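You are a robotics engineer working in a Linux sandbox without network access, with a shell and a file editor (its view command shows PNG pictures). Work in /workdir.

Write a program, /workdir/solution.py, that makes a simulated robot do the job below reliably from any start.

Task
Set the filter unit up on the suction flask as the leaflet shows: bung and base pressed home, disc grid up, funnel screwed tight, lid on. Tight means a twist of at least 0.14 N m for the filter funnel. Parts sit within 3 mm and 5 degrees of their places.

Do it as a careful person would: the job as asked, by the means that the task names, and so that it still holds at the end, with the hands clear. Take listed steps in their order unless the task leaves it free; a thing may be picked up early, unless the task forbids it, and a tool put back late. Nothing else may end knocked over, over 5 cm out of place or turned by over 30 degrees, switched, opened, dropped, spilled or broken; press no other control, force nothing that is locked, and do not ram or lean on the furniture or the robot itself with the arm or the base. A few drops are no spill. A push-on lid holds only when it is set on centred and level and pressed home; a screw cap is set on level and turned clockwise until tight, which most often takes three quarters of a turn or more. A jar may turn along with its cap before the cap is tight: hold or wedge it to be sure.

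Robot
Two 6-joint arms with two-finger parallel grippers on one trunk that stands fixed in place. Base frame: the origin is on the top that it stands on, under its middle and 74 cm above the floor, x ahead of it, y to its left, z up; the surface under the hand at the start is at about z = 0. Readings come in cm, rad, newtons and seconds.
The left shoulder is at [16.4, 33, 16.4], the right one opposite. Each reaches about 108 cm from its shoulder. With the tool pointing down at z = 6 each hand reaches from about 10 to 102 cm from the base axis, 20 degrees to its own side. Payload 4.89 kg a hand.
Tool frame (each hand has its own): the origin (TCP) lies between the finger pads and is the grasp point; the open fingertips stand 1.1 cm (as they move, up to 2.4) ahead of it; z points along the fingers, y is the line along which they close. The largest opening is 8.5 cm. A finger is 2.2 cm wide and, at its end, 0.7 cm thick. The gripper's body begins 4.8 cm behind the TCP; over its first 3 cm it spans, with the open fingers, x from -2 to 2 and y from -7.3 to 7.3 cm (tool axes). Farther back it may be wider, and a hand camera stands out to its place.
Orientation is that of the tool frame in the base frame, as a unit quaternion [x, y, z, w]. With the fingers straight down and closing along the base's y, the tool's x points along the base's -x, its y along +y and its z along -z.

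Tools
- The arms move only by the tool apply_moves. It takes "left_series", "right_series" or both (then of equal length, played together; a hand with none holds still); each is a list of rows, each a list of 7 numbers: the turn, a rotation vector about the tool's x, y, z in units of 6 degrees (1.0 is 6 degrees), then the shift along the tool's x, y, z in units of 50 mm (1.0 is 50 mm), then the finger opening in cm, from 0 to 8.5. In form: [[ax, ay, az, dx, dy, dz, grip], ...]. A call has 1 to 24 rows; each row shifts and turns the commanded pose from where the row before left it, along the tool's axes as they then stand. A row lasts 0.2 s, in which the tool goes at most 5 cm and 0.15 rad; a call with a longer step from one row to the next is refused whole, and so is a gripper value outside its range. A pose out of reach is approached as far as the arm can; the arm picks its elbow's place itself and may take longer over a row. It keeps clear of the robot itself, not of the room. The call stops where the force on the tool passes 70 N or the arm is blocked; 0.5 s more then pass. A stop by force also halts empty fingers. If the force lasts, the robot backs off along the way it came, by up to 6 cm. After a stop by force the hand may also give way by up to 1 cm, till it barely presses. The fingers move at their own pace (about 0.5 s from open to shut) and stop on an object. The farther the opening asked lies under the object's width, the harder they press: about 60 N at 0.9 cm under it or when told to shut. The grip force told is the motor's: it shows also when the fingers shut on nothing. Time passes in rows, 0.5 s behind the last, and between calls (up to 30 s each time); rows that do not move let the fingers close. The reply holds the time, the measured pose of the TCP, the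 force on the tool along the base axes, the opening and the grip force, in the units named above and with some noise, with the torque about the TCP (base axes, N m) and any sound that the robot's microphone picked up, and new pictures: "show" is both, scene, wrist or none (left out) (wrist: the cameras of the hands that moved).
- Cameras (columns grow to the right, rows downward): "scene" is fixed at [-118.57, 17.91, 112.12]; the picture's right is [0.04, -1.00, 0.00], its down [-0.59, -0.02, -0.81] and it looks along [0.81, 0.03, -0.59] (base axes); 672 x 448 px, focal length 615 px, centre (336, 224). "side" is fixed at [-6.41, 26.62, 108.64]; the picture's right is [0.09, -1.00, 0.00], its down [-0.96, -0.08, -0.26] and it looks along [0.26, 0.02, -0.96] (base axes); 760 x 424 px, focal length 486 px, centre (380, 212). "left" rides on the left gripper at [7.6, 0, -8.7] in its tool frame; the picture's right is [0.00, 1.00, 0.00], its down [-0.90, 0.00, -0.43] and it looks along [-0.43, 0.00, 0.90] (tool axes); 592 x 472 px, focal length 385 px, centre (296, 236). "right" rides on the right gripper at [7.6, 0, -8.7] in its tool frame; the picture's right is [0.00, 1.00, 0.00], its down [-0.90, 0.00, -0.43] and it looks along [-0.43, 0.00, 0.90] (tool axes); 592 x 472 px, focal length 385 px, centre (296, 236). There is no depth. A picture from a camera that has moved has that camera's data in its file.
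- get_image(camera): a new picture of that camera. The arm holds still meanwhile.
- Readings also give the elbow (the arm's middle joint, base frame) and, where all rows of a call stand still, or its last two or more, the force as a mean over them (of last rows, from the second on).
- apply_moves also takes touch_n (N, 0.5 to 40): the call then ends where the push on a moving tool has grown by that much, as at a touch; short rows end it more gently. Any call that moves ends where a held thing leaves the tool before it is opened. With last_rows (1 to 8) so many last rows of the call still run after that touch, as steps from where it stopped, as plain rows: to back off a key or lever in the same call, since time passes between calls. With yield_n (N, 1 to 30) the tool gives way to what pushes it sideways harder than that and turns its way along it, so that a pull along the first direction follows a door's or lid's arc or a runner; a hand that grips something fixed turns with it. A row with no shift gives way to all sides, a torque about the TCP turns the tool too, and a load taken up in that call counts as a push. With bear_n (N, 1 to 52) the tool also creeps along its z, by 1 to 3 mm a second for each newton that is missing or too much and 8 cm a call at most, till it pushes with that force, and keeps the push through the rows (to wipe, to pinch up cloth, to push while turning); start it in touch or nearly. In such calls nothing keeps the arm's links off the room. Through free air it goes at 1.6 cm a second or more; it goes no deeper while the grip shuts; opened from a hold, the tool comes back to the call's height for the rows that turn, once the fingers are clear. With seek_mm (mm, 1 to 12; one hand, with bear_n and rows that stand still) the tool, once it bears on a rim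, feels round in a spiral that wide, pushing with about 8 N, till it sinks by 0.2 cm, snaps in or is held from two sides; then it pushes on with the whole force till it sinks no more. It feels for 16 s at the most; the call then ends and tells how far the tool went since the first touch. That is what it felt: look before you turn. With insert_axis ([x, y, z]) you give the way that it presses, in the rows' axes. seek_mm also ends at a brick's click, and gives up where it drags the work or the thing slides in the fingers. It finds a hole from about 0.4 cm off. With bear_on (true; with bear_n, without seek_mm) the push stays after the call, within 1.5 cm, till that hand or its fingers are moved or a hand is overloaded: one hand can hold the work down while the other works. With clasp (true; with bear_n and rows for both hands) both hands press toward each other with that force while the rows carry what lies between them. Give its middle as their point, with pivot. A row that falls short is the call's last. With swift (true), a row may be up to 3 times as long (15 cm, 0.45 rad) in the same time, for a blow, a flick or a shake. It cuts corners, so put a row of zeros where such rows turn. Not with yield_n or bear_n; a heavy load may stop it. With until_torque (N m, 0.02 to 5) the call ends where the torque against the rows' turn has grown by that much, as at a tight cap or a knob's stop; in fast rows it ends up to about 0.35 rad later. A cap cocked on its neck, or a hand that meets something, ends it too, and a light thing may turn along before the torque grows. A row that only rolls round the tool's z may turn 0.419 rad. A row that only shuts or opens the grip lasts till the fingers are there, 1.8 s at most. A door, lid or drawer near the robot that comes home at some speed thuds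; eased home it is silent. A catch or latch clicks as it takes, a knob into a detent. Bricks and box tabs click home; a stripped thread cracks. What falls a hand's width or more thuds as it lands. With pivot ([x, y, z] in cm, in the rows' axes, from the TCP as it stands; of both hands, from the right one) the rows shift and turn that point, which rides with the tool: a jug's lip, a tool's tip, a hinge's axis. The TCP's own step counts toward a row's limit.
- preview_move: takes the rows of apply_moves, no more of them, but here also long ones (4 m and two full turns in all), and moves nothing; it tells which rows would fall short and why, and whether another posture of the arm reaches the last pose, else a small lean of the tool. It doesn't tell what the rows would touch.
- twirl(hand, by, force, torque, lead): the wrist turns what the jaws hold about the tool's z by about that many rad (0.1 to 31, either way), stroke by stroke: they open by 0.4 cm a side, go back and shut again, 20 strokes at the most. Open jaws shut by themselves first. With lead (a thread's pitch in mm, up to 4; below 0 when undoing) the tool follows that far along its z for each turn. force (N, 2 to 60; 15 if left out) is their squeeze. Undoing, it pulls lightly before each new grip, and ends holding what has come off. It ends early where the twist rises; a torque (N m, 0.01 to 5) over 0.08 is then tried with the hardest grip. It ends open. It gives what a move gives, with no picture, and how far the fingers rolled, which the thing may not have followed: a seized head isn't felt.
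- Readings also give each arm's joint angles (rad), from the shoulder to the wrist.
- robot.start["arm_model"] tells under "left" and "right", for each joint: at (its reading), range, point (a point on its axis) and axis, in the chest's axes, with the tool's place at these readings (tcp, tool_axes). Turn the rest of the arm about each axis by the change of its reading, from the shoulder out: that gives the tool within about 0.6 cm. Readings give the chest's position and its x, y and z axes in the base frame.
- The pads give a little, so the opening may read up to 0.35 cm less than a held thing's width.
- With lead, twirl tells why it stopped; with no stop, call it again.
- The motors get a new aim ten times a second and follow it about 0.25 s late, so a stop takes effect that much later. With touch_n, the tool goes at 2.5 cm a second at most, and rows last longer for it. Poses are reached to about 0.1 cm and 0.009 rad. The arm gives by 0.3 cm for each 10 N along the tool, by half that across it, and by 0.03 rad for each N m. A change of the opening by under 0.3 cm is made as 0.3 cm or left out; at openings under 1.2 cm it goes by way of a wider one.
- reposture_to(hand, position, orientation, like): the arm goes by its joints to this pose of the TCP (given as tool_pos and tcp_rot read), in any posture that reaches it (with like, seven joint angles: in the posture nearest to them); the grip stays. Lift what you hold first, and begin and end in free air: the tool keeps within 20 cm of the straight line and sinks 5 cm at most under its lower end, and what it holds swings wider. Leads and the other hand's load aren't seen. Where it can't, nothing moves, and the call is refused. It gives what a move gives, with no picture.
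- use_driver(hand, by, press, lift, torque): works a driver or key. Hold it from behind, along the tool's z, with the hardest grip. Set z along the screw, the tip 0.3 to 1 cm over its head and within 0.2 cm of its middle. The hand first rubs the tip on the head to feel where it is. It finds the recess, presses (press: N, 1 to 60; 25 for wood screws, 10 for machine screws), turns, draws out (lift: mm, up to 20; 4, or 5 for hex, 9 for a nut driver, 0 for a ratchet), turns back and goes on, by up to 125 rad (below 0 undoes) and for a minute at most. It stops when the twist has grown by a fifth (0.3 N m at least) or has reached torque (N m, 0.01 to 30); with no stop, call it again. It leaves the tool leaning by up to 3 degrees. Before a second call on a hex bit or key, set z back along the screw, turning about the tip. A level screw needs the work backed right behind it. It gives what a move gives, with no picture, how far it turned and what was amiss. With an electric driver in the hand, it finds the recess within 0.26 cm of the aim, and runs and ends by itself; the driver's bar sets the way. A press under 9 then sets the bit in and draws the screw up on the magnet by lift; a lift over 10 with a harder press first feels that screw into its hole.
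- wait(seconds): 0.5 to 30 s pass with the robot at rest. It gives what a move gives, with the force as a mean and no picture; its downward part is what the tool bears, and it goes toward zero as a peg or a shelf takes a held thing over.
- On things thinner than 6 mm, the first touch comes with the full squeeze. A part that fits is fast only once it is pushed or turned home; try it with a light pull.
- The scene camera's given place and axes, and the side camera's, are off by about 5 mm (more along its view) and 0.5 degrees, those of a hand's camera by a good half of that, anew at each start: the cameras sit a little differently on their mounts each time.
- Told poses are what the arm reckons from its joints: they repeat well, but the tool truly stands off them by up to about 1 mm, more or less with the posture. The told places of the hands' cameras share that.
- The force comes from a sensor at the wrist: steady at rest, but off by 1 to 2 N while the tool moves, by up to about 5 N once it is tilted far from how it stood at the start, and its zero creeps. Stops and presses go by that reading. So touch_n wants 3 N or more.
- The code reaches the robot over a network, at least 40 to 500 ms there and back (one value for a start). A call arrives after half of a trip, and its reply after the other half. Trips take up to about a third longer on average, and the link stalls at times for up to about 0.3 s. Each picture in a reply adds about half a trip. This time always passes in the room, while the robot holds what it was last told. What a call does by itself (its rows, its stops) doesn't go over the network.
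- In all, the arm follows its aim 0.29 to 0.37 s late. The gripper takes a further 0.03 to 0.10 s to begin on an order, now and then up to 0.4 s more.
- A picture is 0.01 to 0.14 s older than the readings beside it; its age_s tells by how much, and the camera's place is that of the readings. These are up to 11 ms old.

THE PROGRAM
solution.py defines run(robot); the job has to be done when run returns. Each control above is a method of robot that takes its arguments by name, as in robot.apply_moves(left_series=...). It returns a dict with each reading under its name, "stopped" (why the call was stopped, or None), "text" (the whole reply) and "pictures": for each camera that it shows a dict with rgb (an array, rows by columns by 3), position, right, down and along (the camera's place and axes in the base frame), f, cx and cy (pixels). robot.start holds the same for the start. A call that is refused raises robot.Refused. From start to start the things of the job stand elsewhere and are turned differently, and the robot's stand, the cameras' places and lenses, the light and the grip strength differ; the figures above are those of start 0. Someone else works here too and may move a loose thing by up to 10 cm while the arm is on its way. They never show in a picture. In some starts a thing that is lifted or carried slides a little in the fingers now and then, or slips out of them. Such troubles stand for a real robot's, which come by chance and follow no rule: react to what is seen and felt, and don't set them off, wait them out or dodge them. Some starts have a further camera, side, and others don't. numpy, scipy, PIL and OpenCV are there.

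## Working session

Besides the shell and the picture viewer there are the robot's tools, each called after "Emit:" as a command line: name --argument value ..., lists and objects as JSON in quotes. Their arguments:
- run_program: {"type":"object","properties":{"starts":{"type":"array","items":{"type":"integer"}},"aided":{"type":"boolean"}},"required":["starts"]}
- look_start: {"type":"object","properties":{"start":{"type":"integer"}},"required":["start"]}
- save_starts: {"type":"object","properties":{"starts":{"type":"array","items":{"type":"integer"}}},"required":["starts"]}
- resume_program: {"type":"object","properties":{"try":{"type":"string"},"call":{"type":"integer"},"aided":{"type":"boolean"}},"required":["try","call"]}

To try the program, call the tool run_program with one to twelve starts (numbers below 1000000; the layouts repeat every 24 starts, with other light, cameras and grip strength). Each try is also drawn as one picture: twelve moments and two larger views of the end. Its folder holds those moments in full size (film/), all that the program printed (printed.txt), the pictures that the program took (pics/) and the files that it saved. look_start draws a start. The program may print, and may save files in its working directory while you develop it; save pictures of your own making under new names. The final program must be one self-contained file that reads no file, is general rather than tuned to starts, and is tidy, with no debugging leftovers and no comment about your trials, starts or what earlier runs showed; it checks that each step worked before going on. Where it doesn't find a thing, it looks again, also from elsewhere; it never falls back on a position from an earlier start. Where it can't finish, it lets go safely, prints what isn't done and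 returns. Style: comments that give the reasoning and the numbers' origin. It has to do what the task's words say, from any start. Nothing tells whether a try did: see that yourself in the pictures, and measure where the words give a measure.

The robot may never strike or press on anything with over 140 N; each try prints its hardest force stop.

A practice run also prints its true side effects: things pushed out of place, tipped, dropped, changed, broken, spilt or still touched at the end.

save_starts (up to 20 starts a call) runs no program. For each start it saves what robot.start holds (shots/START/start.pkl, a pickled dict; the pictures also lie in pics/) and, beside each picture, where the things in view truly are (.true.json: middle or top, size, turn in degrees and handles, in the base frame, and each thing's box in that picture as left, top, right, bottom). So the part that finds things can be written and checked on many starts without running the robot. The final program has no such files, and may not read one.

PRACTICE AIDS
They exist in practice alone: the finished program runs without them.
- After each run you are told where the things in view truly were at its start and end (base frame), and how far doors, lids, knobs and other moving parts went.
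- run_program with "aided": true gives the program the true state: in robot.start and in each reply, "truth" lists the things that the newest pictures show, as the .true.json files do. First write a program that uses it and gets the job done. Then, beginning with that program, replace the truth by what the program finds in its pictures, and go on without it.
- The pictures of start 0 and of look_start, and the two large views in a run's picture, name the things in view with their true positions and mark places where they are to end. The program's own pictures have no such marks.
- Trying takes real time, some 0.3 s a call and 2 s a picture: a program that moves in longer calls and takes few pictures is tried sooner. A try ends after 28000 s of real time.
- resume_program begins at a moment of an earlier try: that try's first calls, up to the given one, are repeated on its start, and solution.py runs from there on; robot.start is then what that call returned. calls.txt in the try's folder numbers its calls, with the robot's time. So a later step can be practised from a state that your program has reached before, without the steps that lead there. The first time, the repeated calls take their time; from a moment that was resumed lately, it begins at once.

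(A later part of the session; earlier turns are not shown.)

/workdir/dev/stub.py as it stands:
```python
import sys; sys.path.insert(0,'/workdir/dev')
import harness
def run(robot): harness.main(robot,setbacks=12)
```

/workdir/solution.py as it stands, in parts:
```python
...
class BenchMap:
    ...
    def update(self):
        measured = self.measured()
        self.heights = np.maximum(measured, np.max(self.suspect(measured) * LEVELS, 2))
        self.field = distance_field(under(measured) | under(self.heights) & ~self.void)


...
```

View /workdir/v/discs.png

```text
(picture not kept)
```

Emit:
run_program --starts '[4008,4010,4016,4017,4018,4020,4021,4031]'

```text
start 4008: the program ran to its end; ended at 780 s after 381 calls; force stops 0; side effects: none; picture: runs/089_start4008/film.png
truly, at the start (base frame, cm): suction flask middle [23.6, 10.6, 5.5], turned 142.0 degrees; filter disc middle [3.7, -13.1, 0.5], turned 114.0 degrees; funnel lid middle [6.6, 10.3, 1.3], turned -42.0 degrees; silicone bung middle [-7.3, 11.2, 1.4], turned -85.0 degrees; filter base middle [11.2, 25.2, 2.8], turned 159.0 degrees; filter funnel middle [16.0, 1.0, 2.8], turned -71.0 degrees; filter leaflet middle [36.9, -7.1, 13.3], turned -145.0 degrees; scrap tray middle [55.9, 61.5, 1.4], turned -135.0 degrees; stem holder middle [25.8, 25.8, 1.8], turned -135.0 degrees; new plate middle [53.7, 79.2, 0.5], turned -135.0 degrees
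truly, at the end (base frame, cm): suction flask middle [23.8, 10.4, 5.5], turned 94.0 degrees; filter disc middle [23.8, 10.2, 15.9], turned -32.0 degrees; funnel lid middle [23.8, 10.3, 23.3], turned -12.0 degrees; silicone bung middle [23.8, 10.2, 11.1], turned -139.0 degrees; filter base middle [23.8, 10.2, 11.7], turned -29.0 degrees; filter funnel middle [23.8, 10.2, 18.7], turned 15.0 degrees
Trouble with the disc: no hand can take it where it lies.
Trouble with the disc: the fingers did not get hold of it.
The filter unit is set up.

start 4010: the program ran to its end; ended at 785 s after 370 calls; force stops 1, the hardest at 70 N; side effects: none; picture: runs/089_start4010/film.png
truly, at the start (base frame, cm): suction flask middle [24.7, -33.2, 5.5], turned 147.0 degrees; filter disc middle [42.6, -35.7, 0.5], turned 37.0 degrees; funnel lid middle [53.1, -32.6, 1.3], turned 41.0 degrees; silicone bung middle [20.3, -20.6, 1.4], turned -45.0 degrees; filter base middle [34.1, -15.5, 2.8], turned 6.0 degrees; filter funnel middle [35.5, -58.4, 2.8], turned -15.0 degrees; filter leaflet middle [52.8, -4.3, 13.3], turned -53.0 degrees; green oxygen sensor middle [57.7, -59.1, 4.3], turned -45.0 degrees; blue acidity sensor middle [60.3, -61.6, 4.3], turned -45.0 degrees; yellow turbidity sensor middle [62.8, -64.2, 4.3], turned -45.0 degrees; red conductivity sensor middle [65.4, -66.7, 4.3], turned -45.0 degrees; wiper shaft middle [67.9, -69.3, 5.5], turned -45.0 degrees; sensor holder middle [64.4, -65.7, 2.5], turned -45.0 degrees; wiper brush middle [71.2, -72.6, 4.0], turned -45.0 degrees; stem holder middle [13.1, -13.1, 1.8], turned -45.0 degrees
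truly, at the end (base frame, cm): suction flask middle [25.1, -32.9, 5.5], turned 132.0 degrees; filter disc middle [25.3, -33.0, 15.9], turned -43.0 degrees; funnel lid middle [25.2, -33.1, 23.3], turned 25.0 degrees; silicone bung middle [25.3, -33.1, 11.1], turned -110.0 degrees; filter base middle [25.3, -33.1, 11.7], turned 65.0 degrees; filter funnel middle [25.3, -33.1, 18.7], turned -84.0 degrees
Trouble with the disc: it slipped out of the fingers.
The filter unit is set up.

start 4016: the program ran to its end; ended at 848 s after 388 calls; force stops 0; side effects: none; picture: runs/089_start4016/film.png
truly, at the start (base frame, cm): suction flask middle [20.6, -32.4, 5.5], turned -45.0 degrees; filter disc middle [-2.9, -23.8, 0.5], turned -111.0 degrees; funnel lid middle [44.2, -48.1, 1.3], turned -85.0 degrees; silicone bung middle [10.2, -26.3, 1.4], turned 23.0 degrees; filter base middle [17.4, -14.7, 2.8], turned -144.0 degrees; filter funnel middle [25.7, -50.7, 2.8], turned -175.0 degrees; filter leaflet middle [39.2, -6.4, 13.3], turned -55.0 degrees; stem holder middle [6.0, -13.1, 1.8], turned -45.0 degrees
truly, at the end (base frame, cm): suction flask middle [26.2, -36.1, 5.5], turned -50.0 degrees; filter disc middle [26.0, -35.9, 15.9], turned 159.0 degrees; funnel lid middle [26.0, -36.0, 23.3], turned -85.0 degrees; silicone bung middle [26.0, -35.9, 11.1], turned 28.0 degrees; filter base middle [26.0, -35.9, 11.7], turned 58.0 degrees; filter funnel middle [26.0, -35.9, 18.7], turned -114.0 degrees
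Trouble with the bung: the flask is not where it was seen.
Trouble with the bung: the flask is not where it was seen.
The filter unit is set up.

start 4017: the program ran to its end; ended at 790 s after 344 calls; force stops 0; side effects: none; picture: runs/089_start4017/film.png
truly, at the start (base frame, cm): suction flask middle [38.8, -27.0, 5.5], turned -143.0 degrees; filter disc middle [24.4, -21.8, 0.5], turned 85.0 degrees; funnel lid middle [20.5, -38.6, 1.3], turned -18.0 degrees; silicone bung middle [39.4, -42.6, 1.4], turned 98.0 degrees; filter base middle [25.9, -4.8, 2.8], turned 110.0 degrees; filter funnel middle [29.6, -58.5, 2.8], turned -108.0 degrees; filter leaflet middle [51.2, -4.1, 13.3], turned -52.0 degrees
truly, at the end (base frame, cm): suction flask middle [39.0, -26.9, 5.5], turned 173.0 degrees; filter disc middle [39.3, -26.9, 15.9], turned 149.0 degrees; funnel lid middle [39.2, -26.9, 23.3], turned 143.0 degrees; silicone bung middle [39.3, -26.9, 11.1], turned 80.0 degrees; filter base middle [39.3, -26.9, 11.7], turned -30.0 degrees; filter funnel middle [39.3, -26.9, 18.7], turned 34.0 degrees
Trouble with the base: it has swung round in the fingers.
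The filter unit is set up.

start 4018: the program ran to its end; ended at 860 s after 444 calls; force stops 0; side effects: none; picture: runs/089_start4018/film.png
truly, at the start (base frame, cm): suction flask middle [33.8, -25.5, 5.5], turned 101.0 degrees; filter disc middle [18.9, -46.8, 0.5], turned -43.0 degrees; funnel lid middle [39.4, -56.1, 1.3], turned -169.0 degrees; silicone bung middle [12.3, -30.8, 1.4], turned -78.0 degrees; filter base middle [22.0, -13.0, 2.8], turned -52.0 degrees; filter funnel middle [25.7, -34.9, 2.8], turned 15.0 degrees; filter leaflet middle [46.7, -7.5, 13.3], turned -36.0 degrees
truly, at the end (base frame, cm): suction flask middle [34.6, -25.6, 5.5], turned 76.0 degrees; filter disc middle [34.6, -25.8, 15.9], turned -89.0 degrees; funnel lid middle [34.7, -25.8, 23.3], turned -129.0 degrees; silicone bung middle [34.6, -25.8, 11.1], turned 92.0 degrees; filter base middle [34.6, -25.8, 11.7], turned -109.0 degrees; filter funnel middle [34.6, -25.8, 18.7], turned 98.0 degrees
Trouble with the disc: the arm fell short of its aim.
Trouble with the disc: it slipped out of the fingers.
The filter unit is set up.

start 4020: the program ran to its end; ended at 745 s after 355 calls; force stops 0; side effects: none; picture: runs/089_start4020/film.png
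truly, at the start (base frame, cm): suction flask middle [30.4, -20.1, 5.5], turned -45.0 degrees; filter disc middle [25.3, -12.5, 0.5], turned 162.0 degrees; funnel lid middle [28.6, -35.9, 1.3], turned -135.0 degrees; silicone bung middle [33.6, -57.5, 1.4], turned 0.0 degrees; filter base middle [14.7, -16.8, 2.8], turned 51.0 degrees; filter funnel middle [17.5, -28.7, 2.8], turned -24.0 degrees; filter leaflet middle [53.9, -12.6, 13.3], turned -28.0 degrees; green oxygen sensor middle [54.2, -55.6, 4.3], turned -45.0 degrees; blue acidity sensor middle [56.7, -58.1, 4.3], turned -45.0 degrees; yellow turbidity sensor middle [59.3, -60.7, 4.3], turned -45.0 degrees; red conductivity sensor middle [61.8, -63.2, 4.3], turned -45.0 degrees; wiper shaft middle [64.4, -65.7, 5.5], turned -45.0 degrees
truly, at the end (base frame, cm): suction flask middle [31.1, -20.3, 5.5], turned -66.0 degrees; filter disc middle [31.0, -20.1, 15.9], turned -138.0 degrees; funnel lid middle [31.0, -20.2, 23.3], turned 15.0 degrees; silicone bung middle [31.0, -20.1, 11.1], turned 20.0 degrees; filter base middle [31.0, -20.1, 11.7], turned -103.0 degrees; filter funnel middle [31.0, -20.1, 18.7], turned 135.0 degrees
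The filter unit is set up.

start 4021: the program ran to its end; ended at 1512 s after 695 calls; force stops 0; side effects: none; picture: runs/089_start4021/film.png
truly, at the start (base frame, cm): suction flask middle [37.0, -44.4, 5.5], turned 44.0 degrees; filter disc middle [23.5, -28.3, 0.5], turned 132.0 degrees; funnel lid middle [34.0, -26.7, 1.3], turned 43.0 degrees; silicone bung middle [52.8, -43.4, 1.4], turned 22.0 degrees; filter base middle [21.3, -40.1, 2.8], turned -20.0 degrees; filter funnel middle [14.7, -52.8, 2.8], turned -138.0 degrees
truly, at the end (base frame, cm): suction flask middle [37.2, -44.2, 5.5], turned 28.0 degrees; filter disc middle [36.9, -44.3, 15.9], turned 64.0 degrees; funnel lid middle [37.0, -44.2, 23.3], turned 15.0 degrees; silicone bung middle [37.0, -44.3, 11.1], turned 5.0 degrees; filter base middle [37.0, -44.3, 11.7], turned 16.0 degrees; filter funnel middle [37.0, -44.3, 18.7], turned 152.0 degrees
Trouble with the bung: the flask stands where no hand can work on it.
Trouble with the bung: the flask stands where no hand can work on it.
Trouble with the disc: it slipped out of the fingers.
Trouble with the disc: it slipped out of the fingers.
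Trouble with the disc: it slipped out of the fingers.
Trouble with the disc: it slipped out of the fingers.
The filter unit is set up.

start 4031: the program ran to its end; ended at 556 s after 293 calls; force stops 0; side effects: none; picture: runs/089_start4031/film.png
truly, at the start (base frame, cm): suction flask middle [38.7, -33.3, 5.5], turned -107.0 degrees; filter disc middle [40.3, -50.9, 0.5], turned -42.0 degrees; funnel lid middle [49.5, -42.7, 1.3], turned 125.0 degrees; silicone bung middle [59.5, -42.8, 1.4], turned -47.0 degrees; filter base middle [20.5, -44.3, 2.8], turned -150.0 degrees; filter funnel middle [46.6, -59.8, 2.8], turned -168.0 degrees; filter leaflet middle [43.4, -7.5, 13.3], turned -47.0 degrees; green oxygen sensor middle [57.7, -66.2, 4.3], turned -45.0 degrees; blue acidity sensor middle [60.3, -68.7, 4.3], turned -45.0 degrees; yellow turbidity sensor middle [62.8, -71.3, 4.3], turned -45.0 degrees; red conductivity sensor middle [65.4, -73.8, 4.3], turned -45.0 degrees; wiper shaft middle [67.9, -76.4, 5.5], turned -45.0 degrees
truly, at the end (base frame, cm): suction flask middle [38.4, -33.4, 5.5], turned -152.0 degrees; filter disc middle [38.6, -33.3, 15.9], turned -69.0 degrees; funnel lid middle [38.5, -33.4, 23.3], turned 137.0 degrees; silicone bung middle [38.6, -33.3, 11.1], turned -81.0 degrees; filter base middle [38.6, -33.3, 11.7], turned -156.0 degrees; filter funnel middle [38.6, -33.3, 18.7], turned 14.0 degrees
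The filter unit is set up.
```

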